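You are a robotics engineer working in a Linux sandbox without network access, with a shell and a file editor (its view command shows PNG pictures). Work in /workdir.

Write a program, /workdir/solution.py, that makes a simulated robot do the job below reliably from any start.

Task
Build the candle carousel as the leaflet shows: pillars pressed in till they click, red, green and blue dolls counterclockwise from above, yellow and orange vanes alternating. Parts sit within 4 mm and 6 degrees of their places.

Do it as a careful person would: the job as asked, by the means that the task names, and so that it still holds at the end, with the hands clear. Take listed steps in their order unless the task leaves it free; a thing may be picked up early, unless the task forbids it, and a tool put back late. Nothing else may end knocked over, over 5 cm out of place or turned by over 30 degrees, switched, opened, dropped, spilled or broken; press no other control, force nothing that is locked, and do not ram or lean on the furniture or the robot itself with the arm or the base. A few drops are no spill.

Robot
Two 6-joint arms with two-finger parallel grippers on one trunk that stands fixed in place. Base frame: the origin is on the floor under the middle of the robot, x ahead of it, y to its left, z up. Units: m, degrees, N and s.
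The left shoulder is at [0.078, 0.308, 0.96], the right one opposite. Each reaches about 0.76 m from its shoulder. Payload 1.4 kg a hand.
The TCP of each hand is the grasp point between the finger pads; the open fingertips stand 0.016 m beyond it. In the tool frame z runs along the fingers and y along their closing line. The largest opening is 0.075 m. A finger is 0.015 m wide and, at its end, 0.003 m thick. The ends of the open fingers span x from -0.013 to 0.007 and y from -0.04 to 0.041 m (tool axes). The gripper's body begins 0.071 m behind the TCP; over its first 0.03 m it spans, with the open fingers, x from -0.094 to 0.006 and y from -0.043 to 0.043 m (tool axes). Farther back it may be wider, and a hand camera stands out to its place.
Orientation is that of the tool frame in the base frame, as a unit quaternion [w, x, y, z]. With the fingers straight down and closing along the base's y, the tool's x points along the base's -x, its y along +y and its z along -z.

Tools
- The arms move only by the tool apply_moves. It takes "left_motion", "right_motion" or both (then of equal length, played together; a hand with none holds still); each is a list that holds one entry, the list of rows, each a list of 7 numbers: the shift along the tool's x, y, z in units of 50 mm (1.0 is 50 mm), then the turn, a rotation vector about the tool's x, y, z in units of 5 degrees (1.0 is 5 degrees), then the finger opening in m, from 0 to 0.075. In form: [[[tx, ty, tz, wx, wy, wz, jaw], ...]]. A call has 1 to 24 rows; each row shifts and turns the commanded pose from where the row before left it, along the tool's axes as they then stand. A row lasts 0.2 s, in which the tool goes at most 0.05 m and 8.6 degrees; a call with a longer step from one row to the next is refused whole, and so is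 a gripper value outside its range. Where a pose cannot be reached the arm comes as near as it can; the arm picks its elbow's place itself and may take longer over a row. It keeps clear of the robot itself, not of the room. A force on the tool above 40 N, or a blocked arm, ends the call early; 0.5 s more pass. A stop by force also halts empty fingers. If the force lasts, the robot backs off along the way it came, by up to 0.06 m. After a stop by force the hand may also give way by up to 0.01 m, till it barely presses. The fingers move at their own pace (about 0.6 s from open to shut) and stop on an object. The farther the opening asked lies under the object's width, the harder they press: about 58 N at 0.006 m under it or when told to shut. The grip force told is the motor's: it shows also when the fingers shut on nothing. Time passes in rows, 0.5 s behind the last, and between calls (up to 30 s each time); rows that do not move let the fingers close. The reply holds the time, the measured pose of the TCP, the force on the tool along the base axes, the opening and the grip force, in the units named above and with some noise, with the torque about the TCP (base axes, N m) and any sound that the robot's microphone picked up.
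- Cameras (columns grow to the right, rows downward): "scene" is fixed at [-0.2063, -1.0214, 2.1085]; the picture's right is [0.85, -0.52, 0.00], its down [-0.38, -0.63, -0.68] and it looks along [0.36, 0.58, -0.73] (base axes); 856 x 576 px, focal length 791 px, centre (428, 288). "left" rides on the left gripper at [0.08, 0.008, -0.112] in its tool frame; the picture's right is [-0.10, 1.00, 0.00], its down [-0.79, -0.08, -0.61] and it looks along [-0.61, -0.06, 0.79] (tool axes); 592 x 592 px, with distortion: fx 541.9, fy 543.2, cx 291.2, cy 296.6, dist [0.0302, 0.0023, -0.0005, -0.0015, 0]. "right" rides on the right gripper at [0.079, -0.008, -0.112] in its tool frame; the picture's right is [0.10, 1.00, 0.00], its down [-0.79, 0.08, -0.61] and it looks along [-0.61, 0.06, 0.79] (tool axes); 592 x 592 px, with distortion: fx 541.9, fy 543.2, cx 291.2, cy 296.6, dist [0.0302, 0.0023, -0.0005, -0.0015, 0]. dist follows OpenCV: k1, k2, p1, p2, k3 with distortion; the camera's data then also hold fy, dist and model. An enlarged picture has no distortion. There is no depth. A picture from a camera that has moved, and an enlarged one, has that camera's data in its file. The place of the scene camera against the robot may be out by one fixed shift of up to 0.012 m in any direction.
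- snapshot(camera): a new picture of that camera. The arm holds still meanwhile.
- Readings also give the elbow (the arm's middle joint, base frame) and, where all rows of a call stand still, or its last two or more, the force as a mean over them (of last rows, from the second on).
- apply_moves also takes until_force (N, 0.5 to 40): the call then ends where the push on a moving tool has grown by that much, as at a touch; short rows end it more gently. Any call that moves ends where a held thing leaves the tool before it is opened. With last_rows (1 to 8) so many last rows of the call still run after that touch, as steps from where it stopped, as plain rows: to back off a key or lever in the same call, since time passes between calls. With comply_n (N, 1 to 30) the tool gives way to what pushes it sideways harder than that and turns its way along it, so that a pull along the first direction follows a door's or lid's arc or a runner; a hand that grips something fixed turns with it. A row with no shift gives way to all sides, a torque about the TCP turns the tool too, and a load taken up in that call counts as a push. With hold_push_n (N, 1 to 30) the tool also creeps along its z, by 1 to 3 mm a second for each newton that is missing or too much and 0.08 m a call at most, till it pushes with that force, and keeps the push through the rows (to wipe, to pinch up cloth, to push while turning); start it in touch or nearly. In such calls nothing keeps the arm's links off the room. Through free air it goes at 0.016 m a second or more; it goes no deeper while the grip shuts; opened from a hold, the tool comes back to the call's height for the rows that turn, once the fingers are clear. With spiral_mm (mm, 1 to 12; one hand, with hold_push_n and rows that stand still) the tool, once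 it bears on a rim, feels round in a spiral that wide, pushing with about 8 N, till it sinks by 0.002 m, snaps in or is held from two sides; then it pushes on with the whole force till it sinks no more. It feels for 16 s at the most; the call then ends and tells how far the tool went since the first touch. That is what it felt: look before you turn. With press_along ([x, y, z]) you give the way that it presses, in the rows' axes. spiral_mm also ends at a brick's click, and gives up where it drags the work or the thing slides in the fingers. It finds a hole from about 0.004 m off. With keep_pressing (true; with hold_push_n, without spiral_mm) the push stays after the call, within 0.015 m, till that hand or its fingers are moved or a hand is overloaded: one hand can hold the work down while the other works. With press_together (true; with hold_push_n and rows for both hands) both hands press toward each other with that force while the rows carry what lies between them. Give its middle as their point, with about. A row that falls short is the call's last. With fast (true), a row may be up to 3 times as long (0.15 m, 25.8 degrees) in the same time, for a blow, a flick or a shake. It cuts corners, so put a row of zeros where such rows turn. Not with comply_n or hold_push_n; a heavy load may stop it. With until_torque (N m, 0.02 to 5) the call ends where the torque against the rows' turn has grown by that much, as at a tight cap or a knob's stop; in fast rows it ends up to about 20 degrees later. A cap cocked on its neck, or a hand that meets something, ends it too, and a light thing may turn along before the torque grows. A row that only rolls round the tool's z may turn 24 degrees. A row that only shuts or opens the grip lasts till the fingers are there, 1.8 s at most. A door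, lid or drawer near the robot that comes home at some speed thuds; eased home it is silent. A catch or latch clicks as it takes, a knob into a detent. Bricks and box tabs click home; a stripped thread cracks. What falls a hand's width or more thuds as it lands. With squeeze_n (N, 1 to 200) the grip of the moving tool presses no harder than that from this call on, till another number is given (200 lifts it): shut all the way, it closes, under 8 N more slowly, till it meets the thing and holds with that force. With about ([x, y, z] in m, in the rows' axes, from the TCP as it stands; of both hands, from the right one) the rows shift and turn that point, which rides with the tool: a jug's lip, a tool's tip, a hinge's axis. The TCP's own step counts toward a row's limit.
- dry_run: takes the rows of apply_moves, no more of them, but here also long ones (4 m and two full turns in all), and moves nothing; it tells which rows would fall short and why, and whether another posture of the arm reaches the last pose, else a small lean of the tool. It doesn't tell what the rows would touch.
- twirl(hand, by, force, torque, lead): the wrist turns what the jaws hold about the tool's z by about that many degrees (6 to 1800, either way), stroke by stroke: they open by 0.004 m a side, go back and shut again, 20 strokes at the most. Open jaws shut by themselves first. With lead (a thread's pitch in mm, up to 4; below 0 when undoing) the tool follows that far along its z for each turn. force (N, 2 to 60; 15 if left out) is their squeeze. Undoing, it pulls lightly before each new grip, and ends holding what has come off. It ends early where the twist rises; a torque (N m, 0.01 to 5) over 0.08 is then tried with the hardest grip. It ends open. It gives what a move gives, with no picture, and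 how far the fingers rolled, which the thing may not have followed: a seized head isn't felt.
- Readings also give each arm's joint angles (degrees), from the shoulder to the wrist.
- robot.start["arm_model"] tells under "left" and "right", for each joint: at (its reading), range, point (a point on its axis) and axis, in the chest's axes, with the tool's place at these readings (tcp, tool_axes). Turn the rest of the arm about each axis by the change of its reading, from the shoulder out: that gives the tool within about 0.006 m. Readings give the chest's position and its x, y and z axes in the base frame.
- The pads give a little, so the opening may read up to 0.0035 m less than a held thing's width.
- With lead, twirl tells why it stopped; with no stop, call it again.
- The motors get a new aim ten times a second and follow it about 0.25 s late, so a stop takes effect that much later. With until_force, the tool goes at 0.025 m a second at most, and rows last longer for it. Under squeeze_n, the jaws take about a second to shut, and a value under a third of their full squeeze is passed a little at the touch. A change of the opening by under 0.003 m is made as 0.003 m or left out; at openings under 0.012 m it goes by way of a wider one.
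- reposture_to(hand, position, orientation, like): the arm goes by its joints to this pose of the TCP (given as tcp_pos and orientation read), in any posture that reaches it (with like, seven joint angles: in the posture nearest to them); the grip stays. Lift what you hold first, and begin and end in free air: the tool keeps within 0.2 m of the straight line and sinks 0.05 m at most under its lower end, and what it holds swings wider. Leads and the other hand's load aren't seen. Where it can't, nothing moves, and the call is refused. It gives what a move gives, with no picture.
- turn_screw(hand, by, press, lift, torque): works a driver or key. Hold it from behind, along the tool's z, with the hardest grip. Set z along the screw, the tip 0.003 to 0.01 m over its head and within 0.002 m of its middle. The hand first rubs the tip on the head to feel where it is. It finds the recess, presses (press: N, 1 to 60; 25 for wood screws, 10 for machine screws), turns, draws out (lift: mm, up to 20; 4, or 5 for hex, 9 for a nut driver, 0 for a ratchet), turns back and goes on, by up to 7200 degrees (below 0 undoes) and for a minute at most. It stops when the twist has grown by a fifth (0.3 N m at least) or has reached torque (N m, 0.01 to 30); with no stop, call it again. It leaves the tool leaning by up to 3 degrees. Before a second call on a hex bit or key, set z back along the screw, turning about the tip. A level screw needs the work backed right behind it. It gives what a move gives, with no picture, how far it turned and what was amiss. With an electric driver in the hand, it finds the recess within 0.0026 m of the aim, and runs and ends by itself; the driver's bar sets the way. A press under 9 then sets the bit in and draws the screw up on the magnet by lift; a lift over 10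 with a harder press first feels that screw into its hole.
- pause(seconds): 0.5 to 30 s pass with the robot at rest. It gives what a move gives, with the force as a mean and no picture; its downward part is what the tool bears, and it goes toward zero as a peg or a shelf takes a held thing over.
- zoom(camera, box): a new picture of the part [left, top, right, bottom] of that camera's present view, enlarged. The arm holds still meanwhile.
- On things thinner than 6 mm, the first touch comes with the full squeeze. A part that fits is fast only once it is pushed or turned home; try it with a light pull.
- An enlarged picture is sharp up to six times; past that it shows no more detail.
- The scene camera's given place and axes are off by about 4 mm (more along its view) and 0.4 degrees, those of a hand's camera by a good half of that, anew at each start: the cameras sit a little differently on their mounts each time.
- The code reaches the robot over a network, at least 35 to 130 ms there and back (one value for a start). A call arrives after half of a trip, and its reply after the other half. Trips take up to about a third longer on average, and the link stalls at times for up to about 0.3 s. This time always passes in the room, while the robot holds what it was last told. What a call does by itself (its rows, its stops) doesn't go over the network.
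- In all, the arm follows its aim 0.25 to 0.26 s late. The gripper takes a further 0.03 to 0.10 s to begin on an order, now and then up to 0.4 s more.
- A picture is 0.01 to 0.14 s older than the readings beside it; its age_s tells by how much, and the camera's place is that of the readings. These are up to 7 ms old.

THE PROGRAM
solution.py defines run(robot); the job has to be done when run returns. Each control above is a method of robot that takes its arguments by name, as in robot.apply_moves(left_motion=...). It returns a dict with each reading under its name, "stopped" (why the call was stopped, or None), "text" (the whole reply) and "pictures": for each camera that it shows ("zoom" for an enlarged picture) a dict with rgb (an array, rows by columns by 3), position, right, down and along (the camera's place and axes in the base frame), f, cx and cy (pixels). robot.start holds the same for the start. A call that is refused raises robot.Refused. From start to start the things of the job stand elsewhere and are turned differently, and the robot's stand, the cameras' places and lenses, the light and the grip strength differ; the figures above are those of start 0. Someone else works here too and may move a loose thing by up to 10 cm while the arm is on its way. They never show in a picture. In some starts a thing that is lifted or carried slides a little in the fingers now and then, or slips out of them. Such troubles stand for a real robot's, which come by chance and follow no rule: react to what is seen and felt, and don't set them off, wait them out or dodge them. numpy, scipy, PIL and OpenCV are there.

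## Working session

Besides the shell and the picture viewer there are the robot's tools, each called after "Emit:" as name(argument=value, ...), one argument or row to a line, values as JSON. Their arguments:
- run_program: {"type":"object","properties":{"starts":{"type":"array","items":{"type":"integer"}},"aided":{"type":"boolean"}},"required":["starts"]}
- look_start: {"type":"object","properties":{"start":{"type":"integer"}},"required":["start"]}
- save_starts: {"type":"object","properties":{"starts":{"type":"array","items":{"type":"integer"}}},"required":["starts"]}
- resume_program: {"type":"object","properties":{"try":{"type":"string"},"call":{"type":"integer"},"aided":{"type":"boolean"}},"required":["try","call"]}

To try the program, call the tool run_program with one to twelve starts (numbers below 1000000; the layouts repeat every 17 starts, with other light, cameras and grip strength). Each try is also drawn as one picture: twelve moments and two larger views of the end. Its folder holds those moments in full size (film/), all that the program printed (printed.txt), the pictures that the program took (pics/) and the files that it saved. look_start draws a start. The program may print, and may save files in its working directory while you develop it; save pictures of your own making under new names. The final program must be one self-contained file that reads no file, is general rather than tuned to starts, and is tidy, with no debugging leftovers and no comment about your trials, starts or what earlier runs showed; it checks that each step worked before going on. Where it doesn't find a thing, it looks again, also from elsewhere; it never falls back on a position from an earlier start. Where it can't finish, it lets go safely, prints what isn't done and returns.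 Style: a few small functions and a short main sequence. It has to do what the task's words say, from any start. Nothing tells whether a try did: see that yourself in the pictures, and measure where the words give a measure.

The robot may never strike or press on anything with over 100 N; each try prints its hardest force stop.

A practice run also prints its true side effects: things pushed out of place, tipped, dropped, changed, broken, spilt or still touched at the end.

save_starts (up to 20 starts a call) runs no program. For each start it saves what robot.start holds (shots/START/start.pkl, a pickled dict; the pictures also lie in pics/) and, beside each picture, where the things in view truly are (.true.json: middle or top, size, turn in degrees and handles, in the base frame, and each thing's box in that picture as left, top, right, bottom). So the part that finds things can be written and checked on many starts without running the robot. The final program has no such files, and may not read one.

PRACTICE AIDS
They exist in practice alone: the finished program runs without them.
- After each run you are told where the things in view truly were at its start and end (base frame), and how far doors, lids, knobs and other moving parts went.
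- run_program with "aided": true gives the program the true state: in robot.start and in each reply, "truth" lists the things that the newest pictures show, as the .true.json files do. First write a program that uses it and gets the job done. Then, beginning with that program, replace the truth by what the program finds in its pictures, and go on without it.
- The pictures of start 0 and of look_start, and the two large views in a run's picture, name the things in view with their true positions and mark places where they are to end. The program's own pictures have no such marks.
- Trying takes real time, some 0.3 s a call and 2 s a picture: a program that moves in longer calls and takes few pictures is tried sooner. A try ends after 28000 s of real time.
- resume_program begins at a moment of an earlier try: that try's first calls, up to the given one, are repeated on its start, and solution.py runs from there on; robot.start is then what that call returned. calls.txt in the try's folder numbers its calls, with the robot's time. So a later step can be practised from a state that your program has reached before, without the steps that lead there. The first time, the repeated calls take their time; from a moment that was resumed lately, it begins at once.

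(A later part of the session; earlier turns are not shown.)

```bash
cd /workdir; cat src/d_arm.py
```

```text
# ---------------------------------------------------------------- the arms

JOINTS = [0, 1, 3, 4, 5, 6]
SLACK = np.array([0.2, 0.3, 0.3, 0.3, 0.25, 0.25]) * DEG
FRICTION = np.array([0.3, 1.4, 1.2, 1.15, 1.0, 0.8]) * DEG
SWING = np.array([0.7, 1.1, 1.5, 1.8, 1.6, 1.4]) * DEG
SHOULDER = np.eye(6)[1]
STIFFNESS = np.array([80, 80, 80, 20, 10, 10])
ELBOW_LEAST = 30 * DEG
OPEN = 0.075


class Failed(Exception):
    """A step did not work."""


def tool_pose(point, heading, tilt):
    """The tool at a point, its fingers leaning from straight down toward the heading."""
    return pose(point, UP * heading) @ pose(turn=[0, np.pi - tilt, 0])


def shifted(frame, shift):
    return pose(shift) @ frame


class Chain:
    """Kinematics of one arm, for many postures at once."""

    def __init__(self, start, side):
        model, chest = start["arm_model"][side], np.array(start["chest position"])
        self.at, self.limits = np.radians(model["at"])[JOINTS], np.radians(model["range"])[JOINTS].T
        self.limits[0, 2] = ELBOW_LEAST
        self.points, self.axes = np.array(model["point"])[JOINTS] + chest, unit(np.array(model["axis"])[JOINTS])
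        self.tool = pose(model["tcp"] + chest, rotvec(np.array(model["tool_axes"]).T))
        self.screws = np.zeros((6, 4, 4))
        self.screws[:, :3, :3] = np.cross(np.eye(3), self.axes[:, None])
        self.screws[:, :3, 3] = np.cross(self.points, self.axes)

    def forward(self, q):
        """The tool's pose and its Jacobian."""
        angles = (q - self.at)[..., None, None]
        links = np.eye(4) + np.sin(angles) * self.screws + (1 - np.cos(angles)) * (self.screws @ self.screws)
        for k in range(1, 6):
            links[..., k, :, :] = links[..., k - 1, :, :] @ links[..., k, :, :]
        frame = links[..., 5, :, :] @ self.tool
        axes = (links[..., :3, :3] @ self.axes[..., None])[..., 0]
        points = (links[..., :3, :3] @ self.points[..., None])[..., 0] + links[..., :3, 3]
        return frame, np.concatenate([np.cross(axes, frame[..., None, :3, 3] - points), axes], -1).swapaxes(-1, -2)

    def inverse(self, frames, near=None):
        """Joint angles for these poses, and whether each is reached."""
        q = np.broadcast_to(np.radians([0, 40, 80, 30, 90, 0]) if near is None else near, frames.shape[:-2] + (6,))
        for _ in range(30):
            now, jacobian = self.forward(q)
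            error = np.concatenate([frames[..., :3, 3] - now[..., :3, 3],
                                    rotvec(frames[..., :3, :3] @ now[..., :3, :3].swapaxes(-1, -2))], -1)
            if np.abs(error).max() < 1e-6:
                break
            turned_over = jacobian.swapaxes(-1, -2)
            step = np.linalg.solve(turned_over @ jacobian + 1e-5 * np.eye(6), turned_over @ error[..., None])[..., 0]
            q = np.clip(q + step / np.maximum(1, np.abs(step).max(-1, keepdims=True) / 0.4), *self.limits)
        return q, np.abs(error).max(-1) < 1e-4


class Friction:
    """How far each motor's aim has to run ahead of its joint: a sag that wanders and a drag, learnt from the moves."""
    WANDER, SCATTER = np.array([0.02, 0.06, 0.13, 0.1, 0.04, 0.02]) * DEG, np.array([0.08, 0.15, 0.25, 0.25, 0.12, 0.12]) * DEG

    def __init__(self):
        self.lag, self.doubt = np.c_[np.zeros(6), FRICTION], np.zeros((6, 2, 2))
        self.forget(20, 0.2)

    def forget(self, moves, share=0.0):
        self.doubt = self.doubt + np.c_[moves * self.WANDER ** 2, (share * FRICTION) ** 2][..., None] * np.eye(2)

    def lead(self, steps=0.0):
        return self.lag[:, 0] + self.lag[:, 1] * np.sign(steps) * (np.abs(steps) > 0.02 * DEG)

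    def learn(self, ways, leads):
        terms = np.c_[np.abs(ways), ways]
        shared = (self.doubt @ terms[..., None])[..., 0]
        gain = shared / ((shared * terms).sum(1) + self.SCATTER ** 2)[:, None]
        self.lag = self.lag + gain * (leads - self.lead(ways)).clip(-1.5 * DEG, 1.5 * DEG)[:, None]
        self.lag[:, 1] = self.lag[:, 1].clip(0.6 * FRICTION, 1.4 * FRICTION)
        self.doubt = self.doubt - gain[..., None] * shared[:, None]


class Offsets(Node):
    """Six joint errors."""

    def correct(self, step):
        self.local = self.local + step


class Arm(Offsets):
    """The true tool frame of one arm: the joint readings plus a lasting bias and a passing slack."""

    def __init__(self, world, robot, side):
        super().__init__(world, None, np.zeros(6), SLACK)
        self.bias = Offsets(world, None, np.zeros(6), np.array([1.2, 1.5, 1.5, 2, 2, 2]) * DEG)
        self.robot, self.side, self.chain = robot, side, Chain(robot.start, side)
        self.q, self.jaw, self.held, self.clicked = self.chain.at, OPEN, None, False
        self.friction, self.sign = Friction(), 1 if side == "left" else -1
        self.fingers = [Thing(world, "finger", finger_shape(side), self) for side in (-1, 1)]
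        self.read(robot.start)
        self.aim, self.commanded = self.q, self.chain.forward(self.q)[0]
        picture = self.lens = robot.start["pictures"][side]
        self.mount = inv(self.commanded) @ self.camera_pose(picture)
        self.camera = Node(world, self, self.mount, spread(2, 2.5, 0.2, 0.2))
        grey = picture["rgb"][-80:].mean((0, 1))  # the gripper's body fills the picture's lower edge
        self.camera.gains = np.float32(grey.min() / grey / 255)
        self.parts = self.fingers + [Thing(world, "palm", PALM, self),
                                     Thing(world, "camera", camera_shape(self.mount), self.camera, inv(self.mount))]
        for part in self.parts:
            part.found = True

    @property
    def true(self):
        return self.q + self.bias.local + self.local

    @property
    def frame(self):
        return self.chain.forward(self.true)[0]

    def twists(self, about):
        frame, jacobian = self.chain.forward(self.true)
        jacobian[:3] += np.cross(jacobian[3:].T, about - frame[:3, 3]).T
        out = np.zeros((6, len(self.world.cov)))
        out[:, self.terms] = out[:, self.bias.terms] = jacobian
        return out

    @staticmethod
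    def camera_pose(picture):
        return pose(picture["position"], rotvec(np.c_[picture["right"], picture["down"], picture["along"]]))

    def moved_to(self, q):
        """Takes new joint readings; the slack is the less known the farther the joints went."""
        travel = np.abs(q - self.q)
        keep = np.exp(-travel / (4 * DEG) - travel.max() / (30 * DEG))
        self.q, self.local = q, self.local * keep
        self.world.cov[self.terms] *= keep[:, None]
        self.world.cov[:, self.terms] *= keep
        self.loosen(SLACK * np.sqrt(1 - keep ** 2))
        self.bias.loosen(np.full(6, 0.04 * DEG * np.sqrt(travel.max())))
        self.friction.forget(1 + travel.max() / (5 * DEG), 0.1 * np.sqrt(travel.max()))

    def read(self, reply):
        q = np.radians(reply[self.side + "_joint angles"])[JOINTS]
        frame, jacobian = self.chain.forward(q)
        miss = reply[self.side + "_tcp_pos"] - frame[:3, 3]
        self.moved_to(q + jacobian[:3].T @ np.linalg.solve(jacobian[:3] @ jacobian[:3].T + 0.01 * np.eye(3), miss))
        self.reply, self.gap = reply, reply[self.side + "_finger_gap"]
        self.clicked = self.clicked or any(sound in reply.get("text", "") for sound in ("click", "snap"))
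        for finger, side in zip(self.fingers, (-1, 1)):
            finger.local = pose([0, side * self.gap / 2, 0])

    def view(self, point=None):
        """A new picture; with a point, an enlarged one of what lies within 8 cm of it."""
        if point is None:
            return View(self.robot.snapshot(camera=self.side)["pictures"][self.side], self.camera)
        x, y, depth = carry(inv(self.camera.frame), point)
        scale, size = self.lens["f"] / depth, len(self.lens["rgb"])
        half = int(np.clip(0.08 * scale, 50, size / 2))
        x, y = np.clip([self.lens["cx"] + scale * x, self.lens["cy"] + scale * y], half, size - half).astype(int).tolist()
        return View(self.robot.zoom(camera=self.side, box=[x - half, y - half, x + half, y + half])["pictures"]["zoom"], self.camera)

    def send(self, aims, jaw=None, **options):
        """Gives the motors these joint aims, one a row, and then a new opening. Tells whether all ran without a stop."""
        rows, last, before = [], self.commanded, self.aim
        for aim in np.clip(aims, self.chain.limits[0] + 0.5 * DEG, self.chain.limits[1] - 0.5 * DEG):
            whole = inv(last) @ self.chain.forward(aim)[0]
            count = int(1 + max(np.linalg.norm(whole[:3, 3]) / 0.044, np.linalg.norm(rotvec(whole[:3, :3])) / (7.5 * DEG)))
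            for q in np.linspace(before, aim, count + 1)[1:]:
                frame = self.chain.forward(q)[0]
                step, last = inv(last) @ frame, frame
                rows.append((q, frame, [*(step[:3, 3] / 0.05).tolist(), *(rotvec(step[:3, :3]) / (5 * DEG)).tolist(), self.jaw]))
            before = aim
        if jaw is not None:
            self.jaw = float(jaw)
            rows.append((before, last, [0] * 6 + [self.jaw]))
        for k in range(0, len(rows), 24):
            reply = self.robot.apply_moves(**{self.side + "_motion": [[row for _, _, row in rows[k:k + 24]]]}, **options)
            self.aim, self.commanded, _ = rows[k:k + 24][-1]
            self.read(reply)
            if reply["stopped"] or "out of reach" in reply["text"]:
                self.start_afresh(not reply["stopped"])
                return False
        return True

    def start_afresh(self, tell=True):
        """Makes the measured pose the commanded one. After a stop the robot has done so itself."""
        self.aim, self.commanded = self.q, self.chain.forward(self.q)[0]
        if tell:
            position, orientation, like = (list(self.reply[self.side + key]) for key in ("_tcp_pos", "_orientation", "_joint angles"))
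            self.read(self.robot.reposture_to(hand=self.side, position=position, orientation=orientation, like=like))

    def bear(self, force, q):
        """The extra aim with which the joints press straight down with this force."""
        return -force * self.chain.forward(q)[1][..., 2, :] / STIFFNESS

    def follow(self, postures, force=None):
        """Goes through these true postures, one a row, pressing down with a force. With none, it learns the friction."""
        start, lead = self.q, self.friction.lead
        qs = np.r_[[start], np.array(postures) - (self.true - start)]
        steps = np.diff(qs, axis=0)
        rows = np.minimum(np.arange(len(steps) + (3 if force else 2)), len(steps) - 1)
        rising = np.minimum(np.arange(1, len(rows) + 1) / 3, 1)[:, None]
        aims = (qs[1:] + lead(steps))[rows] + rising * self.bear(force or 0, qs[1:][rows])
        if not self.send([start + 0.3 * lead() + 0.7 * lead(steps[0]), *aims]):
            return False
        ways = np.sign(steps[-1]) * (np.abs(steps[-1]) > 0.02 * DEG)
        slid = ((qs[-1] - qs[-5:]) * ways).max(0) > 0.4 * DEG
        log('      J', ((self.q - qs[-1]) / DEG * 100).round().astype(int), (ways * slid).astype(int), force, side=self.side, data=(self.q, self.aim, ways * slid, force, qs))
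        if force is None and np.abs(self.q - qs[-1]).max() > 5 * DEG:
            self.start_afresh()
            return False
        if force is None:
            self.friction.learn(ways * slid, self.aim - self.q)
        return True

    def posture(self, frames):
        """True joint angles for true tool poses, and whether each can be reached with some room to spare."""
        q, reached = self.chain.inverse(frames)
        read = q - self.bias.local
        room = (read > self.chain.limits[0] + 4 * DEG) & (read < self.chain.limits[1] - 4 * DEG)
        return q, reached & room.all(-1)

    def glide(self, *frames, step=0.005, force=None):
        """Goes straight through tool poses that lie close together."""
        postures, place = [self.true], self.place
        for frame in frames:
            goal, reached = self.chain.inverse(frame, postures[-1])
            if not reached:
                raise Failed("a pose is out of reach")
            length = max(np.linalg.norm(frame[:3, 3] - place), np.abs(goal - postures[-1]).max() * 0.1, 1e-6)
            postures += list(np.linspace(postures[-1], goal, int(np.ceil(length / step)) + 1)[1:])
            place = frame[:3, 3]
        return self.follow(postures[1:], force)

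    def nudge(self, turns):
        """Turns joints by less than they would slip from rest: they swing back and come anew, always from one side."""
        back = np.minimum(turns - SWING, 0) * (turns != 0)
        self.follow([self.true + back + (turns - back) * share for share in (0, 0, 0.35, 0.7, 1)])

    def set_jaw(self, opening, **options):
        """Eases off any push, and then moves the fingers."""
        self.send([self.q + self.friction.lead()] * 3, opening, **options)


# ---------------------------------------------------------------- keeping clear

def obstacles(arm, but=()):
    return np.vstack([carry(thing.frame, thing.shape.skin) for thing in arm.world.things
                      if thing.found and not thing.hangs_on(arm) and thing not in but])


def hand_shapes(arm, opening=None):
    """The shapes that ride on the tool, each with its pose there."""
    shapes = [(thing.shape, inv(arm.frame) @ thing.frame) for thing in arm.world.things
              if thing.hangs_on(arm) and thing not in arm.fingers]
    return shapes + [(finger.shape, finger.local if opening is None else pose([0, side * opening / 2, 0]))
                     for finger, side in zip(arm.fingers, (-1, 1))]


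def clearance(arm, postures, points, shapes, far=0.05, floor=TABLE):
    """For each posture, the least distance of the hand, its load and the wrist from these points and the table."""
    out = np.full(len(postures), far)
    for group, qs in ((shapes, postures), ([(WRIST, np.eye(4))], postures * [1, 1, 1, 1, 1, 0])):
        hulls = [(carry(local, corners), planes @ inv(local)) for shape, local in group for corners, planes in shape.hulls]
        every = np.vstack([corners for corners, _ in hulls])
        bounds = [(corners.min(0), corners.max(0)) for corners, _ in hulls]
        for k, frame in enumerate(arm.chain.forward(qs)[0]):
            placed = carry(frame, every)
            out[k] = min(out[k], placed[:, 2].min() - floor)
            near = carry(inv(frame), inside(points, placed.min(0) - out[k], placed.max(0) + out[k]))
            for (low, high), (_, planes) in zip(bounds, hulls):
                close = inside(near, low - max(out[k], 0), high + max(out[k], 0))
                if len(close):
                    out[k] = min(out[k], np.maximum(depth_outside(planes, close), np.maximum(low - close, close - high).max(1)).min())
    return out


def inside(points, low, high):
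    for axis in (2, 1, 0):
        points = points[(points[:, axis] > low[axis]) & (points[:, axis] < high[axis])]
    return points


def leg(arm, start, end, points, shapes, least):
    """The rows of a straight move of the joints, the shorter the less room there is; None if it is blocked."""
    ends = arm.chain.forward(np.array([start, end]))[0][:, :3, 3]
    length = max(np.linalg.norm(ends[1] - ends[0]), 0.25 * np.abs(end - start).max(), 1e-4)
    done, rows = 0.0, []
    while done < 1:
        posture = start + done * (end - start)
        room = clearance(arm, posture[None], points, shapes)[0]
        if room < least(posture):
            return None
        done = min(1.0, done + np.clip(0.7 * room, 0.004, 0.035) / length)
        rows.append(start + done * (end - start))
    return rows


def route(arm, start, goal, points, shapes):
    """Rows from one posture to another that keep clear of the points: out, across and in. None if there are none."""
    ends = arm.chain.forward(np.array([start, goal]))[0]
    room = np.minimum(clearance(arm, np.array([start, goal]), points, shapes), 0.008) - 1.5 * MM

    def least(posture):
        away = np.linalg.norm(ends[:, :3, 3] - arm.chain.forward(posture)[0][:3, 3], axis=1)
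        return min(0.015, (room + 0.12 * np.maximum(away - 0.06, 0)).min())

    ways = []
    for end, posture in zip(ends, (start, goal)):
        back = unit(end[:3, 0] * [1, 1, 0])
        shifts = [UP * up + back * out for up in (0.04, 0.09, 0.15, 0.22) for out in (0, 0.4 * up, 0.8 * up)]
        vias, reached = arm.posture(np.array([shifted(end, shift) for shift in shifts + [back * 0.05, back * -0.03 + UP * 0.09]]))
        legs = [(via, leg(arm, posture, via, points, shapes, least)) for via in vias[reached]]
        ways.append([(posture, [])] + [(via, rows) for via, rows in legs if rows])
    best = None
    for (out, first), (back, last) in sorted(((a, b) for a in ways[0] for b in ways[1]), key=lambda p: len(p[0][1] + p[1][1])):
        if best and len(first + last) + np.abs(out - back).max() * 0.25 / 0.035 >= 0.85 * len(best):
            continue
        middle = leg(arm, out, back, points, shapes, least)
        if middle:
            rows = first + middle + (last[-2::-1] + [goal] if last else [])
            best = min(best or rows, rows, key=len)
    return best


def travel(arm, frame, jaw=None):
    """Takes the tool to a pose along a free way; the fingers take a new opening once they are there."""
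    goal, reached = arm.chain.inverse(frame)
    rows = reached and route(arm, arm.true, goal, obstacles(arm), hand_shapes(arm, None if arm.held else arm.jaw))
    if not rows:
        raise Failed("no free way for the %s arm" % arm.side)
    if not arm.follow(rows[:-1] + [(rows[-1] + ([arm.true] + rows)[-2]) / 2, rows[-1]]):
        raise Failed("the %s arm was stopped on its way" % arm.side)
    if jaw not in (None, arm.jaw):
        arm.set_jaw(jaw)
```

```bash
cd /workdir; cat src/e_kit.py src/f_plan.py
```

```text
# ---------------------------------------------------------------- finding the parts

HAND = "finger", "palm", "camera"


class Loose(Thing):
    """A thing that stands on the table, and the patch of colour by which it is picked out."""

    def __init__(self, world, name, shape, patch, yaws=(0,), period=None, slip=8, ahead=0):
        super().__init__(world, name, shape)
        self.patch, self.yaws, self.period, self.slip, self.ahead = patch, yaws, period, slip, ahead
        self.drift = spread(1, 0.05, 0.02, 0.5 * bool(period or len(yaws) > 1))


class Kit:
    """The robot's arms and all the parts."""

    def __init__(self, robot):
        world = self.world = World()
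        self.arms = self.left, self.right = Arm(world, robot, "left"), Arm(world, robot, "right")
        self.left.other, self.right.other = self.right, self.left
        turns = np.array([0, -20, 20, -40, 40, -60, 60, -80, 80])
        self.base = Loose(world, "base", BASE, ("wood", 20, 100, 0.55), [-90], 180, 25)
        self.holder = Loose(world, "holder", HOLDER, ("white", 34, 55, 0.55), turns - 90, slip=12)
        self.rack = Loose(world, "rack", RACK, ("vane", 35, 100, 0.18), turns[:5], slip=40, ahead=50)
        self.bridge = Loose(world, "bridge", BRIDGE, ("green", 15, 40, 0.3), turns - 90, slip=35)
        self.hub = Loose(world, "hub", HUB, ("wood", 16, 39, 0.55), period=60)
        self.dolls = [Loose(world, colour + " doll", doll_shape(colour), (colour, 26, 18, 0.35)) for colour in ("red", "green", "blue")]
        self.lights = [Loose(world, "tea light", LIGHT, ("white", 15, 18, 0.55), slip=4) for _ in range(4)]
        self.turntable = Thing(world, "turntable", TURNTABLE, self.holder, spot(0, 0, HOLDER_TOP), spread(0.3, 0.4, 0.4))
        self.pillars = [Thing(world, "pillar", PILLAR, self.holder, spot(x, 0, HOLDER_TOP), spread(0.4, 0.4, 0.7)) for x in (150, 95)]
        self.vanes = [Thing(world, "vane", vane_shape("vane"), self.rack, spot(0, y, RACK_TOP) @ pose(turn=[0, DEG, 0]),
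                            spread(0.4, 0.4, 1, 1)) for y in range(125, -126, -50)]
        self.tints = np.zeros(6)

    def missing(self):
        return [thing for thing in self.world.things if thing.parent is None and not thing.found]


def candidates(view, thing):
    """Places in a picture that have the thing's colour and that no other known thing accounts for."""
    places, eye = view.blobs(*thing.patch), view.camera.place
    ground = eye + (places - eye) * (TABLE + 2 * MM - eye[2]) / (places[:, 2:] - eye[2])
    others = [other for other in view.world.things if other.found and not other.hangs_on(thing)]
    return places[~view.hidden(ground, view.project(ground), others)]


def guesses(view, thing, near):
    """Frames at which to look for a loose thing, each with how far it may lie from there."""
    places = [place for place in candidates(view, thing)
              if near is None or np.linalg.norm((place - near)[:2]) < 0.13 + thing.ahead * MM]
    known = thing.place.any()
    yaws = [yaw_of(thing.frame)] if known and len(thing.family()) > 1 else np.radians(thing.yaws)
    frames = [(pose([*place[:2], TABLE], UP * yaw) @ spot(-thing.ahead, 0, 0), thing.slip * MM) for yaw in yaws for place in places[:3]]
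    return frames + [(pose([*thing.place[:2], TABLE], UP * yaw_of(thing.frame)), 0.04)] * int(known and thing.slip > 10)


def seek(view, thing, near=None):
    """Looks for a loose thing anywhere in a picture, or within a hand's width of a place."""
    world, family = view.world, thing.family()
    before, known, best = world.save(), thing.found, (0.62, None)
    for member in family:
        member.found = True
    for frame, slip in guesses(view, thing, near):
        world.restore(before)
        thing.hang(None, frame, spread(100, 0.1, 0.05, 5 * (len(thing.yaws) > 1 or len(family) > 1)))
        if view.shows(family) < 0.5 or (view.fit(thing, 0.35, family, slip) or 0) < 0.35:
            continue
        if thing.period and len(family) == 1:
            view.spin(thing, thing.period / 2)
        thing.loosen(3 * thing.drift)
        share = view.fit(thing, 0.35, family) or 0
        if share > best[0] and view.shows(family) > 0.65:
            best = share, world.save()
        if best[0] > 0.7:
            break
    world.restore(best[1] or before)
    for member in family:
        member.found = known or best[1] is not None
    return best[1] is not None


def track(view, wanted=()):
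    """Fits the wanted things, and before them all others that the picture shows well. Gives the share seen of each."""
    things = [thing for thing in view.world.things if thing.found and thing.name not in HAND and thing not in wanted]
    sizes = {thing: view.outline(thing)[3].sum() for thing in things}
    things = [thing for thing in sorted(things, key=sizes.get, reverse=True)
              if sizes[thing] > 100 or (sizes[thing] > 20 and view.shows([thing]) > 0.6)]
    for thing in wanted:
        if thing.spun and view.fit(thing, 0.35):
            view.spin(thing, thing.spun)
            thing.loosen(2 * thing.drift + spread(0, yaw=1))
            thing.spun = 0
    return {thing: view.fit(thing, 0.55) or 0 for thing in things + list(wanted)}


def lookout(arm, x, y):
    """A tool pose high over this place, looking outward from the shoulder and as steeply down as the arm allows."""
    shoulder = arm.chain.points[0]
    frames = np.array([tool_pose([x, y, 1.01], np.arctan2(y - shoulder[1], x - shoulder[0]), tilt * DEG) for tilt in range(4, 50, 2)])
    return frames[arm.posture(frames)[1].argmax()]


def survey(kit):
    """Looks over the table from above until every part is found."""
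    for places in (((0.38, 0.12), (0.43, 0.32), (0.27, 0.36)), ((0.42, 0.2), (0.4, 0.48), (0.25, 0.22))):
        for arm in kit.arms:
            for x, y in places * (not arm.held):
                travel(arm, lookout(arm, x, arm.sign * y))
                view = arm.view()
                view.fit(arm.fingers[0], 0.65, arm.fingers)
                track(view)
                for thing in kit.missing():
                    seek(view, thing)
                kit.tints += [view.tint(vane) if vane.found else 0 for vane in kit.vanes]
        if not kit.missing() and (np.abs(kit.tints) > 20).sum() >= 5:
            return
    raise Failed("not found: " + ", ".join(thing.name for thing in kit.missing()))


# ---------------------------------------------------------------- choosing grasps

ROUND = [spot(0, 0, 0, yaw) for yaw in range(0, 360, 12)]
TILTS = np.arange(8, 53, 4) * DEG
BACK = spot(0, 0, -45)


class Grip:
    """How a kind of part is held: the fingertips' height over its origin, its width there, how much wider the jaws
    open, how deep it goes into its seat (all in mm), the squeeze (N), and the places and headings for the hand."""

    def __init__(self, tips, width, play, depth, squeeze, sites=ROUND):
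        self.tips, self.width, self.opening, self.depth = tips * MM, width * MM, (width + play) * MM, depth * MM
        self.squeeze, self.sites = squeeze, sites
        upright = [tool_pose(UP * (tips + 6.1 * np.sin(tilt) + 6 * np.cos(tilt)) * MM, 0, tilt) @ spot(0, 0, -10) for tilt in TILTS]
        self.holds = np.array(sites)[:, None] @ np.array(upright)  # the tool's poses in the part's frame, by site and tilt


POCKET_WALLS = [spot(0, 0, 0, yaw) @ spot(0, side * 113.8, 0) for yaw in range(45, 360, 90) for side in (-1, 1)]
GRIPS = {"base": Grip(15.2, 8.2, 16, 0, 200, POCKET_WALLS), "turntable": Grip(108, 9.2, 24, 14, 40),
         "doll": Grip(9, 26, 18, 5, 20), "pillar": Grip(78, 17, 20, 13, 200), "tea light": Grip(7, 38, 14, 5, 30),
         "bridge": Grip(3, 26, 22, 43, 40, [spot(0, 0, 0), spot(0, 0, 0, 180)]),
         "hub": Grip(21, 17.7, 22, 15.4, 30), "vane": Grip(7.5, 12.9, 6, 15, 25, [spot(3, 0, 0)])}
BRIDGE_HOOK = Grip(4, 0, 60, 0, 0, [spot(0, side * 31, 0, side * 90) for side in (-1, 1)])


def grip_of(part):
    return next(grip for name, grip in GRIPS.items() if part.name.endswith(name))


def ease(arm, part, frame, grip, holds, least=1.5 * MM):
    """How good each hold is for taking or leaving a part that stands at this frame: the room round the hand in mm,
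    less a toll on awkward postures. Below 0 it is of no use."""
    tools = frame @ holds
    flat = tools.reshape(-1, 4, 4)
    postures, reached = arm.posture(np.array([flat, shifted(flat, UP * (grip.depth + 0.008)), flat @ BACK]))
    points = obstacles(arm, [part] + arm.other.parts)
    points = points[points[:, 2] > frame[2, 3] + grip.tips - 0.5 * MM]
    shapes = [shape for shape in hand_shapes(arm, grip.opening) if shape[0] is not part.shape]
    room = np.where(reached.all(0), 0.012, -1.0)
    for station in postures:
        left = room > least
        room[left] = np.minimum(room[left], clearance(arm, station[left], points, shapes, 0.012, 0))
    _, _, elbow, _, side, roll = np.degrees(postures[0]).T
    toll = ((side - 90) / 50) ** 2 + (roll / 80) ** 2 + (np.maximum(70 - elbow, 0) / 30) ** 2 + (lean_of(flat) / DEG / 60 - 3) ** 2
    return np.where(room > least, (room - least + MM) / MM / (1 + toll / 3), -1).reshape(tools.shape[:-2])


def best_of(scores):
    """The index of the best score; None if all are of no use."""
    return np.unravel_index(scores.argmax(), scores.shape) if scores.max() > 0 else None


def choose_grasp(kit, parts, seat):
    """The arm, part and hold that serve best both for taking one of these parts and for leaving it in the seat."""
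    grip, scores = grip_of(parts[0]), []
    for arm in kit.arms:
        leaving = ease(arm, parts[0], seat.frame, grip, seat.turns[:, None] @ grip.holds[0]).max(0)
        taking = np.array([ease(arm, part, part.frame, grip, grip.holds) for part in parts])
        scores.append(np.minimum(taking, leaving) + 0.2 * np.maximum(taking, leaving) * ((taking > 0) & (leaving > 0)))
    choice = best_of(np.array(scores))
    log('  plan', choice, np.max(scores))
    return choice and (kit.arms[choice[0]], parts[choice[1]], grip.holds[choice[2:]])


def way_of(thing, shift, turn):
    """A thing's frames as it is shifted and turned."""
    count = int(2 + abs(turn) / (15 * DEG) + np.linalg.norm(shift) / 0.03)
    return [shifted(thing.frame, shift * share) @ pose(turn=UP * turn * share) for share in np.linspace(0, 1, count)]


def choose_stroke(kit, thing, grip, way):
    """The free arm and the hold that bring a thing far along a way, and that much of the way. A hold that travels far
    itself is best: it leads the thing, and need not twist it."""
    start, local, sites = thing.frame, thing.local, np.array(grip.sites)
    scores, best = np.array([np.full(grip.holds.shape[:2], -1 if arm.held else np.inf) for arm in kit.arms]), (0, None)
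    for done, frame in enumerate(way):
        thing.local = local @ inv(start) @ frame
        for arm, score in zip(kit.arms, scores):
            if score.max() > 0:
                score[score > 0] = np.minimum(score[score > 0], ease(arm, thing, frame, grip, grip.holds[score > 0]))
        travelled = np.linalg.norm(((frame - start) @ sites)[:, :3, 3], axis=1) + done * 0.005
        worth = np.sign(scores) * np.sqrt(np.abs(scores)) * travelled[:, None]
        if worth.max() > best[0]:
            side, *choice = best_of(worth)
            best = worth.max(), (kit.arms[side], grip.holds[tuple(choice)], way[1:done + 1])
            log('  stroke', done, len(way) - 1, side, choice, scores[(side, *choice)])
    thing.local = local
    if not best[1]:
        raise Failed("the %s cannot be moved on" % thing.name)
    return best[1]


def roomiest(kit, thing, frames, wanted):
    """Of these frames for a thing on the table, the one with the most room round it; else the nearest to the wanted."""
    others = cKDTree(obstacles(kit.left, thing.family() + kit.right.parts))
    return max(frames, key=lambda frame: min(others.query(carry(frame, thing.shape.points))[0].min(), 0.022)
               - 0.2 * np.linalg.norm(frame[:3, 3] - wanted[:3, 3]) - 0.02 * abs(yaw_of(inv(wanted) @ frame)))
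```

```bash
cd /workdir; cat src/g_hand.py src/h_main.py
```

```text
# ---------------------------------------------------------------- handling

def refit(view, thing, least):
    """Fits a thing that is not quite as expected, allowing it ever more to have shifted."""
    tries = []
    for wider in (0, 3, 8):
        before = view.world.save()
        thing.loosen(thing.drift * wider)
        tries.append(((view.fit(thing, least) or 0) - 0.01 * wider, view.world.save()))
        view.world.restore(before)
    share, state = max(tries, key=lambda entry: entry[0])
    if share > least:
        view.world.restore(state)
    return share > least


def look(arm, *wanted, close=None):
    """Takes a picture, and with the other hand one of a point from close, and fits what they show. The wanted things
    may have shifted; each must be seen."""
    if arm.held and arm.gap < grip_of(arm.held).width - 6 * MM:
        raise Failed("the %s slipped out of the fingers" % arm.held.name)
    for thing in wanted:
        thing.loosen(thing.drift)
    views, unseen = [], set(wanted)
    for eye, point in [(arm, None), (arm.other, close)][:1 + (close is not None)]:
        views.append(eye.view(point))
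        unseen -= {thing for thing, share in track(views[-1], wanted).items() if share >= 0.55}
    for thing in filter(unseen.__contains__, wanted):
        root = thing.root()
        if not (any([refit(view, thing, 0.3 if thing is arm.held else 0.42) for view in views])
                or root.parent is None and seek(views[0], root, root.place)):
            for member in root.family():
                member.found = member is arm.held
            raise Failed("the %s is not where it should be" % thing.name)


def park(arm, point=None):
    """Takes an idle hand out of the way, to where its camera looks at this point of the carousel."""
    eye = np.array([0.24, arm.sign * 0.38, 1.07])
    way = (WORK_SPOT if point is None else point) - eye
    frame = tool_pose(0 * UP, np.arctan2(way[1], way[0]), np.arctan2(np.hypot(*way[:2]), -way[2]) - 23 * DEG)
    askew = point is not None and frame[:3, 2] @ arm.frame[:3, 2] < np.cos(5 * DEG)
    if arm.held:
        travel(arm, lookout(arm, 0.42, arm.sign * 0.3))
    elif askew or np.linalg.norm(arm.camera.place - eye) > 0.05:
        travel(arm, shifted(frame, eye - carry(frame, arm.mount[:3, 3])), OPEN)


def reach(arm, part, grip, hold):
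    """Brings the open hand round a part."""
    park(arm.other)
    arm.jaw = grip.opening
    travel(arm, part.frame @ hold @ BACK @ spot(0, 0, -15))
    near_enough = np.clip((grip.opening - grip.width) / 4, 1.5 * MM, 3 * MM)
    expected = part.place
    look(arm, part)
    for stations in ((40, 26), (12,), (0,), (15, 0), (15, 0), (15, 0)):
        if np.linalg.norm(part.place - expected) > 0.02:
            raise Failed("the %s has moved" % part.name)
        arm.glide(*(part.frame @ hold @ spot(0, 0, -back) for back in stations), step=0.003 + stations[-1] * 1e-4)
        look(arm, part)
        goal = part.frame @ hold
        miss = inv(goal) @ arm.frame
        log('   miss', miss[:3, 3] / MM, rotvec(miss[:3, :3]) / DEG, 'z %.1f' % ((arm.place[2] - goal[2, 3]) / MM))
        if np.linalg.norm(miss[:3, 3]) < near_enough and abs(arm.place[2] - goal[2, 3]) < 1.6 * MM:
            return


def grab(arm, part, grip):
    """Shuts the fingers on a part."""
    arm.set_jaw(0, squeeze_n=grip.squeeze)
    log('   gap %.1f' % (arm.gap / MM))
    if not -4 * MM < arm.gap - grip.width < 2.5 * MM:
        arm.set_jaw(grip.opening)
        raise Failed("the fingers missed the " + part.name)


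def pick(arm, part, hold):
    """Takes a part and lifts it clear; from then on it rides with the tool."""
    grip = grip_of(part)
    reach(arm, part, grip, hold)
    local, keyed = inv(arm.frame) @ part.frame, len(grip.holds) < 3
    grab(arm, part, grip)
    local[1, 3] = 0
    part.hang(arm, local, spread(1, 1, 1.5, 1.5 * keyed))
    arm.held, arm.clicked, part.drift = part, False, spread(0.3, 0.3, 0.4, 0.4 * keyed)
    start = arm.frame
    arm.glide(shifted(start, UP * (grip.depth + 0.002)), step=0.003, force=0)
    arm.glide(shifted(start, UP * (grip.depth + 0.02)), force=0)
    arm.friction.forget(5)
    look(arm, part)


def let_go(arm, grip):
    """Opens the hand and draws it back."""
    arm.held = None
    arm.set_jaw(grip.opening)
    arm.glide(arm.frame @ spot(0, 0, -15), arm.frame @ BACK, step=0.006)


def drag(arm, thing, way, force=0):
    """Takes a thing that the hand holds or touches through these frames, without lifting it."""
    local, movable, gap = inv(thing.frame) @ arm.frame, thing.parent is None, arm.gap
    if arm.glide(*(frame @ local for frame in way), step=0.008, force=force) and arm.gap > gap - 2 * MM:
        behind = np.clip(arm.chain.inverse(way[-1] @ local, arm.true)[0] - arm.true, -2.5 * DEG, 2.5 * DEG)
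        arm.follow([arm.true + behind * share for share in (1, 1.4, 1.8)], force)
    moved = inv(thing.frame) @ arm.frame @ inv(local)
    thing.correct(np.r_[moved[:2, 3] * movable, 0, 0, 0, yaw_of(moved)])
    thing.loosen(spread(10 * movable, yaw=6))
    thing.spun = 40 * (thing.shape in (BASE, TURNTABLE) and len(thing.family()) == 1)


def steer(kit, thing, grip, goal, enough=lambda: False):
    """Slides or turns a thing, stroke by stroke, to about this frame. A grip with no squeeze only pushes."""
    for _ in range(7):
        shift = (goal[:3, 3] - thing.place) * [1, 1, 0] * (thing.parent is None)
        turn = wrap(yaw_of(goal) - yaw_of(thing.frame))
        log('  left to go', shift / MM, turn / DEG)
        if np.linalg.norm(shift) < 0.013 and abs(turn) < 7 * DEG or enough():
            return
        arm, hold, way = choose_stroke(kit, thing, grip, way_of(thing, shift, turn))
        reach(arm, thing, grip, hold)
        if grip.squeeze:
            grab(arm, thing, grip)
        drag(arm, thing, way, 4 * (thing is kit.base))
        let_go(arm, grip)
        look(arm, thing)
    raise Failed("the %s does not go where it is wanted" % thing.name)


# ---------------------------------------------------------------- putting in

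class Seat:
    """The place of a part on its owner. With no period (degrees) the part may face any way. It has to be lined up to
    within the slack (mm) where it meets the rim; the rim lies as high as the part goes deep, less the free way (mm)."""

    def __init__(self, owner, local, period=None, slack=0.5, free=0, clicks=False):
        self.owner, self.local, self.period = owner, local, period and period * DEG
        self.slack, self.free, self.clicks = slack * MM, free * MM, clicks
        self.turns = np.array([spot(0, 0, 0, yaw) for yaw in range(0, 360, period or 12)])

    @property
    def frame(self):
        return self.owner.frame @ self.local

    def facing(self, frame):
        """The seat, turned by whole periods (or freely) so that it faces most like this frame."""
        turn = yaw_of(inv(self.frame) @ frame)
        return self.frame @ pose(turn=UP * (turn - wrap(turn, self.period) if self.period else turn))

    def height(self, part):
        return (inv(self.frame) @ part.frame)[2, 3]

    def rim(self, part):
        return grip_of(part).depth - self.free

    def look(self, arm, part):
        look(arm, self.owner, part, close=self.frame[:3, 3] + UP * self.rim(part))

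    def holds(self, part):
        """Whether the part sits well here."""
        miss = inv(self.facing(part.frame)) @ part.frame
        return np.linalg.norm(miss[:3, 3]) < 3.2 * MM and np.linalg.norm(rotvec(miss[:3, :3])) < 5 * DEG


def landing(arm, part, goal):
    """The turns of the shoulder and the two wrist bends that land the foot of a held part as at the goal frame, and
    by how much it lands aside if either bend is left out."""
    foot, turns = UP * part.shape.points[:, 2].min(), np.zeros(6)
    for _ in range(3):
        frame, jacobian = arm.chain.forward(arm.true + turns)
        point = carry(frame @ part.local, foot)
        lever = jacobian[:3] + np.cross(jacobian[3:].T, point - frame[:3, 3]).T
        turns[[1, 3, 4]] += np.linalg.solve(lever[:, [1, 3, 4]], carry(goal, foot) - point)
    return turns, np.linalg.norm(lever - np.outer(lever[:, 1], lever[2] / lever[2, 1]), axis=0) * np.abs(turns)


def dip(arm, turn, force=None):
    """Lowers or raises the tool by the shoulder alone: the other joints stay stuck, so the way is known exactly."""
    arm.follow([arm.true + SHOULDER * part for part in np.linspace(0, turn, 2 + int(abs(turn) / (0.35 * DEG)))[1:]], force)


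def line_up(arm, part, seat, aside):
    """Brings a held part close over its seat, so that a dip of the shoulder lands it there. Gives that dip."""
    for count in range(16):
        seat.look(arm, part)
        goal = shifted(seat.facing(part.frame), UP * seat.rim(part) + aside)
        if np.linalg.norm((goal[:3, 3] - part.place)[:2]) > 0.025:
            raise Failed("the seat of the %s has moved" % part.name)
        turns, misses = landing(arm, part, goal)
        posture = arm.chain.inverse(goal @ inv(part.local), arm.true)[0]
        crooked = np.linalg.norm(rotvec((inv(goal) @ arm.chain.forward(arm.true + turns)[0] @ part.local)[:3, :3]))
        over = part.place[2] - goal[2, 3] - seat.free
        log('   hover', (inv(goal) @ part.frame)[:3, 3] / MM, 'crooked %.1f' % (crooked / DEG), 'turns', np.round(turns / DEG, 2).tolist(), misses[3:5] / MM)
        if crooked > (1 if seat.free else 1.5) * DEG or over > 14 * MM:
            arm.nudge(posture - arm.true - SHOULDER * (seat.free + 7 * MM) / -arm.chain.forward(posture)[1][2, 1])
        elif misses.max() < seat.slack * (1 + count / 15):
            break
        elif over < 2 * MM:
            dip(arm, -0.8 * DEG)
        else:
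            arm.nudge(turns * (misses > 0.7 * seat.slack))
    return turns[1]


def wriggle(arm, goal, force):
    """Presses toward a tool pose while the wrist goes round in small circles."""
    centre = arm.chain.inverse(goal, arm.true)[0] - (arm.true - arm.q) + arm.friction.lead(SHOULDER) + arm.bear(force, arm.q)
    angles = np.arange(13) * np.pi / 3
    size = (1.6 + 0.9 * np.sin(angles / 4)) * DEG
    circle = np.outer(size * np.cos(angles), np.eye(6)[3]) + np.outer(size * np.sin(angles), np.eye(6)[4])
    arm.send([*(centre + circle), centre, centre])


def ease_in(arm, part, seat, aside):
    """Lowers a held part into its seat. Tells whether it got there."""
    dip(arm, line_up(arm, part, seat, aside) + 1.3 * DEG, 0)
    log('   dipped', (inv(seat.frame) @ part.frame)[:3, 3] / MM)
    for attempt in range(4):
        seat.look(arm, part)
        log('   seen', (inv(seat.frame) @ part.frame)[:3, 3] / MM, rotvec((inv(seat.facing(part.frame)) @ part.frame)[:3, :3]) / DEG)
        if seat.height(part) < (5 if seat.clicks else 1.8) * MM:
            return True
        if seat.height(part) > seat.rim(part) - 1 * MM or attempt == 3:
            return False
        goal = seat.facing(part.frame) @ inv(part.local)
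        if attempt:
            wriggle(arm, goal, 3)
        else:
            arm.glide(goal, step=0.003, force=3)


def press_home(arm, part):
    for force in (12, 20, 27, 33, 33):
        if not arm.clicked:
            arm.follow([arm.true], force)
            log('   pressed', force, arm.clicked, part.place / MM)
    if not arm.clicked:
        raise Failed("the %s did not click" % part.name)


def put_in(arm, part, seat):
    """Carries a held part to its seat and puts it in. After a miss it lifts the part and aims a little differently."""
    grip, random, aside = grip_of(part), np.random.default_rng(), np.zeros(3)
    holds = seat.turns @ inv(part.local)
    choice = best_of(ease(arm, part, seat.frame, grip, holds, -2 * MM))
    if choice is None:
        raise Failed("the seat of the %s is out of reach" % part.name)
    park(arm.other, seat.frame[:3, 3] + UP * seat.rim(part))
    travel(arm, shifted(seat.frame @ holds[choice], UP * (grip.depth + 0.02)))
    part.loosen(3 * part.drift)
    for attempt in range(12):
        if ease_in(arm, part, seat, aside):
            return seat.clicks and press_home(arm, part)
        aside = random.normal(size=3) * [1, 1, 0] * seat.slack * min(attempt / 3, 1.5)
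        dip(arm, (grip.depth + 0.007 - seat.height(part)) / arm.chain.forward(arm.q)[1][2, 1])
    raise Failed("the %s did not go in" % part.name)


def leave(arm, part, seat):
    """Lets go of a part in its seat and checks how it sits."""
    part.hang(seat.owner, inv(seat.owner.frame) @ seat.facing(part.frame), part.drift * 2)
    part.spun = {TURNTABLE: 60, HUB: 30}.get(part.shape, 0)
    let_go(arm, grip_of(part))
    seat.look(arm, part)
    miss = inv(seat.facing(part.frame)) @ part.frame
    log('   sits', miss[:3, 3] / MM, rotvec(miss[:3, :3]) / DEG)
    if not seat.holds(part):
        raise Failed("the %s does not sit well" % part.name)
    part.built_in = seat


def fetch(kit, parts, seat):
    """Takes one of these like parts for the seat, first of all one that sits badly there. Gives the arm and the part."""
    for arm in kit.arms:
        if arm.held in parts:
            return arm, arm.held
    parts = [part for part in parts if not part.built_in]
    grasp = choose_grasp(kit, [part for part in parts if part.parent is seat.owner] or parts, seat)
    if grasp is None:
        raise Failed("no grasp for the " + parts[0].name)
    pick(*grasp)
    return grasp[:2]


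def install(kit, parts, seat):
    arm, part = fetch(kit, parts, seat)
    put_in(arm, part, seat)
    leave(arm, part, seat)


# ---------------------------------------------------------------- the leaflet's steps

def bearing(seat):
    """In which direction a seat lies from its owner's middle."""
    return np.arctan2(*(seat.frame[:3, 3] - seat.owner.place)[1::-1])


def renumber(thing, period, yaw):
    """Counts the like seats of a round thing from the one that lies nearest to this direction (degrees)."""
    off = yaw_of(thing.frame) - yaw * DEG
    thing.correct(np.r_[np.zeros(5), wrap(off, period * DEG) - off])


def begin(kit):
    for arm in kit.arms:
        arm.glide(lookout(arm, *arm.place[:2]), step=0.03)
    survey(kit)
    for rank, index in enumerate(kit.tints.argsort()):
        kit.vanes[index].name = "orange vane" if rank < 3 else "yellow vane"
    log('NOTE tints', kit.tints.round())


def place_base(kit):
    """Sets the base where the hands reach all its pockets: near the front edge, one pillar behind the other."""
    renumber(kit.base, 180, 0)
    frames = [shifted(pose(WORK_SPOT), [0, y * MM, 0]) for y in range(-20, 41, 5)]
    steer(kit, kit.base, GRIPS["base"], roomiest(kit, kit.base, frames, pose(WORK_SPOT)))


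def fit_turntable(kit):
    install(kit, [kit.turntable], Seat(kit.base, spot(0, 0, BASE_TOP), slack=0.7))
    kit.turntable.drift = spread(0.2, 0.1, 0.3, 2)
    renumber(kit.turntable, 120, 145)


def fit_doll(kit, number):
    seat = Seat(kit.turntable, spot(0, 0, 0, 120 * number) @ spot(DOLL_SPAN, 0, DISC_TOP - 5))
    beyond = wrap(bearing(seat) - 150 * DEG)
    if abs(beyond) > 70 * DEG:
        steer(kit, kit.turntable, GRIPS["turntable"], kit.turntable.frame @ pose(turn=UP * (np.sign(beyond) * 45 * DEG - beyond)))
    install(kit, [kit.dolls[number]], seat)


def fit_pillar(kit, side):
    install(kit, kit.pillars, Seat(kit.base, spot(side * PILLAR_SPAN, 0, BASE_TOP), slack=0.7, clicks=True))


def fit_light(kit, angle):
    install(kit, kit.lights, Seat(kit.base, spot(0, 0, 0, angle) @ spot(LIGHT_SPAN, 0, BASE_TOP - 5), slack=0.35))


def fit_far_light(kit):
    """Only the left hand reaches the far left pocket, so the right one passes it a tea light by way of the near one."""
    if not kit.left.held and not any(light.parent is kit.base for light in kit.lights):
        fit_light(kit, 135)
    for light in kit.lights:
        light.built_in = False
    fit_light(kit, 45)


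def fit_bridge(kit):
    bridge, seat = kit.bridge, Seat(kit.base, spot(0, 0, BASE_TOP + PILLAR_TOP - 0.6), 180, 0.4, free=15.4)
    if bridge.parent is None:
        renumber(bridge, 180, -90)
        frames = [spot(x, y, TABLE / MM, yaw) for x in (560, 580, 600) for y in range(250, 311, 20) for yaw in (-68, -112)]
        steer(kit, bridge, BRIDGE_HOOK, roomiest(kit, bridge, frames, bridge.frame), lambda: choose_grasp(kit, [bridge], seat))
    install(kit, [bridge], seat)
    kit.turntable.drift = spread(0.1, 0.05, 0.05, 2)


def fit_hub(kit):
    install(kit, [kit.hub], Seat(kit.turntable, spot(0, 0, SHAFT_TOP)))
    for thing in [kit.turntable] + kit.dolls:
        thing.found = False  # from now on they turn along unseen
    kit.hub.drift = spread(0.15, 0.1, 0.4, 1.5)
    renumber(kit.hub, 60, 45)


def fit_vane(kit, number):
    """Puts a vane into the slot that faces the right hand's way, and by it turns the next slot there."""
    seat = Seat(kit.hub, spot(0, 0, 0, 60 * number) @ spot(SLOT_SPAN, 0, HUB_TOP), 360, 0.25)
    handles = [vane.local @ GRIPS["vane"].sites[0] for vane in kit.vanes if vane.built_in]
    if not handles:
        renumber(kit.hub, 60, 45)
    elif abs(wrap(bearing(seat) - 45 * DEG)) > 35 * DEG:
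        steer(kit, kit.hub, Grip(7.5, 12.9, 6, 0, 25, handles), kit.hub.frame @ pose(turn=UP * wrap(55 * DEG - bearing(seat))))
    arm, vane = fetch(kit, [vane for vane in kit.vanes if vane.name.startswith(("yellow", "orange")[number % 2])], seat)
    put_in(arm, vane, seat)
    if number < 5:
        drag(arm, kit.hub, way_of(kit.hub, 0 * UP, -bearing(seat))[1:])
    leave(arm, vane, seat)


# ---------------------------------------------------------------- when things go wrong

def recover(kit):
    """After a step has failed: frees the hands, and looks for whatever is no longer where it was."""
    for arm in kit.arms:
        if arm.held and arm.gap < grip_of(arm.held).width - 6 * MM:
            arm.held.hang(None, arm.held.frame, np.zeros(6))
            arm.held.found, arm.held = False, None
        if not arm.held:
            arm.set_jaw(min(arm.gap + 0.006, OPEN))
    for arm in kit.arms:
        park(arm)
    if kit.missing():
        survey(kit)


def persist(kit, step, *details):
    """Does a step, and after a failure does it again."""
    for attempt in range(5):
        try:
            if attempt:
                recover(kit)
            return step(kit, *details)
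        except (Failed, kit.left.robot.Refused) as trouble:
            log('TROUBLE', trouble)
            last = trouble
    raise Failed(last)
```

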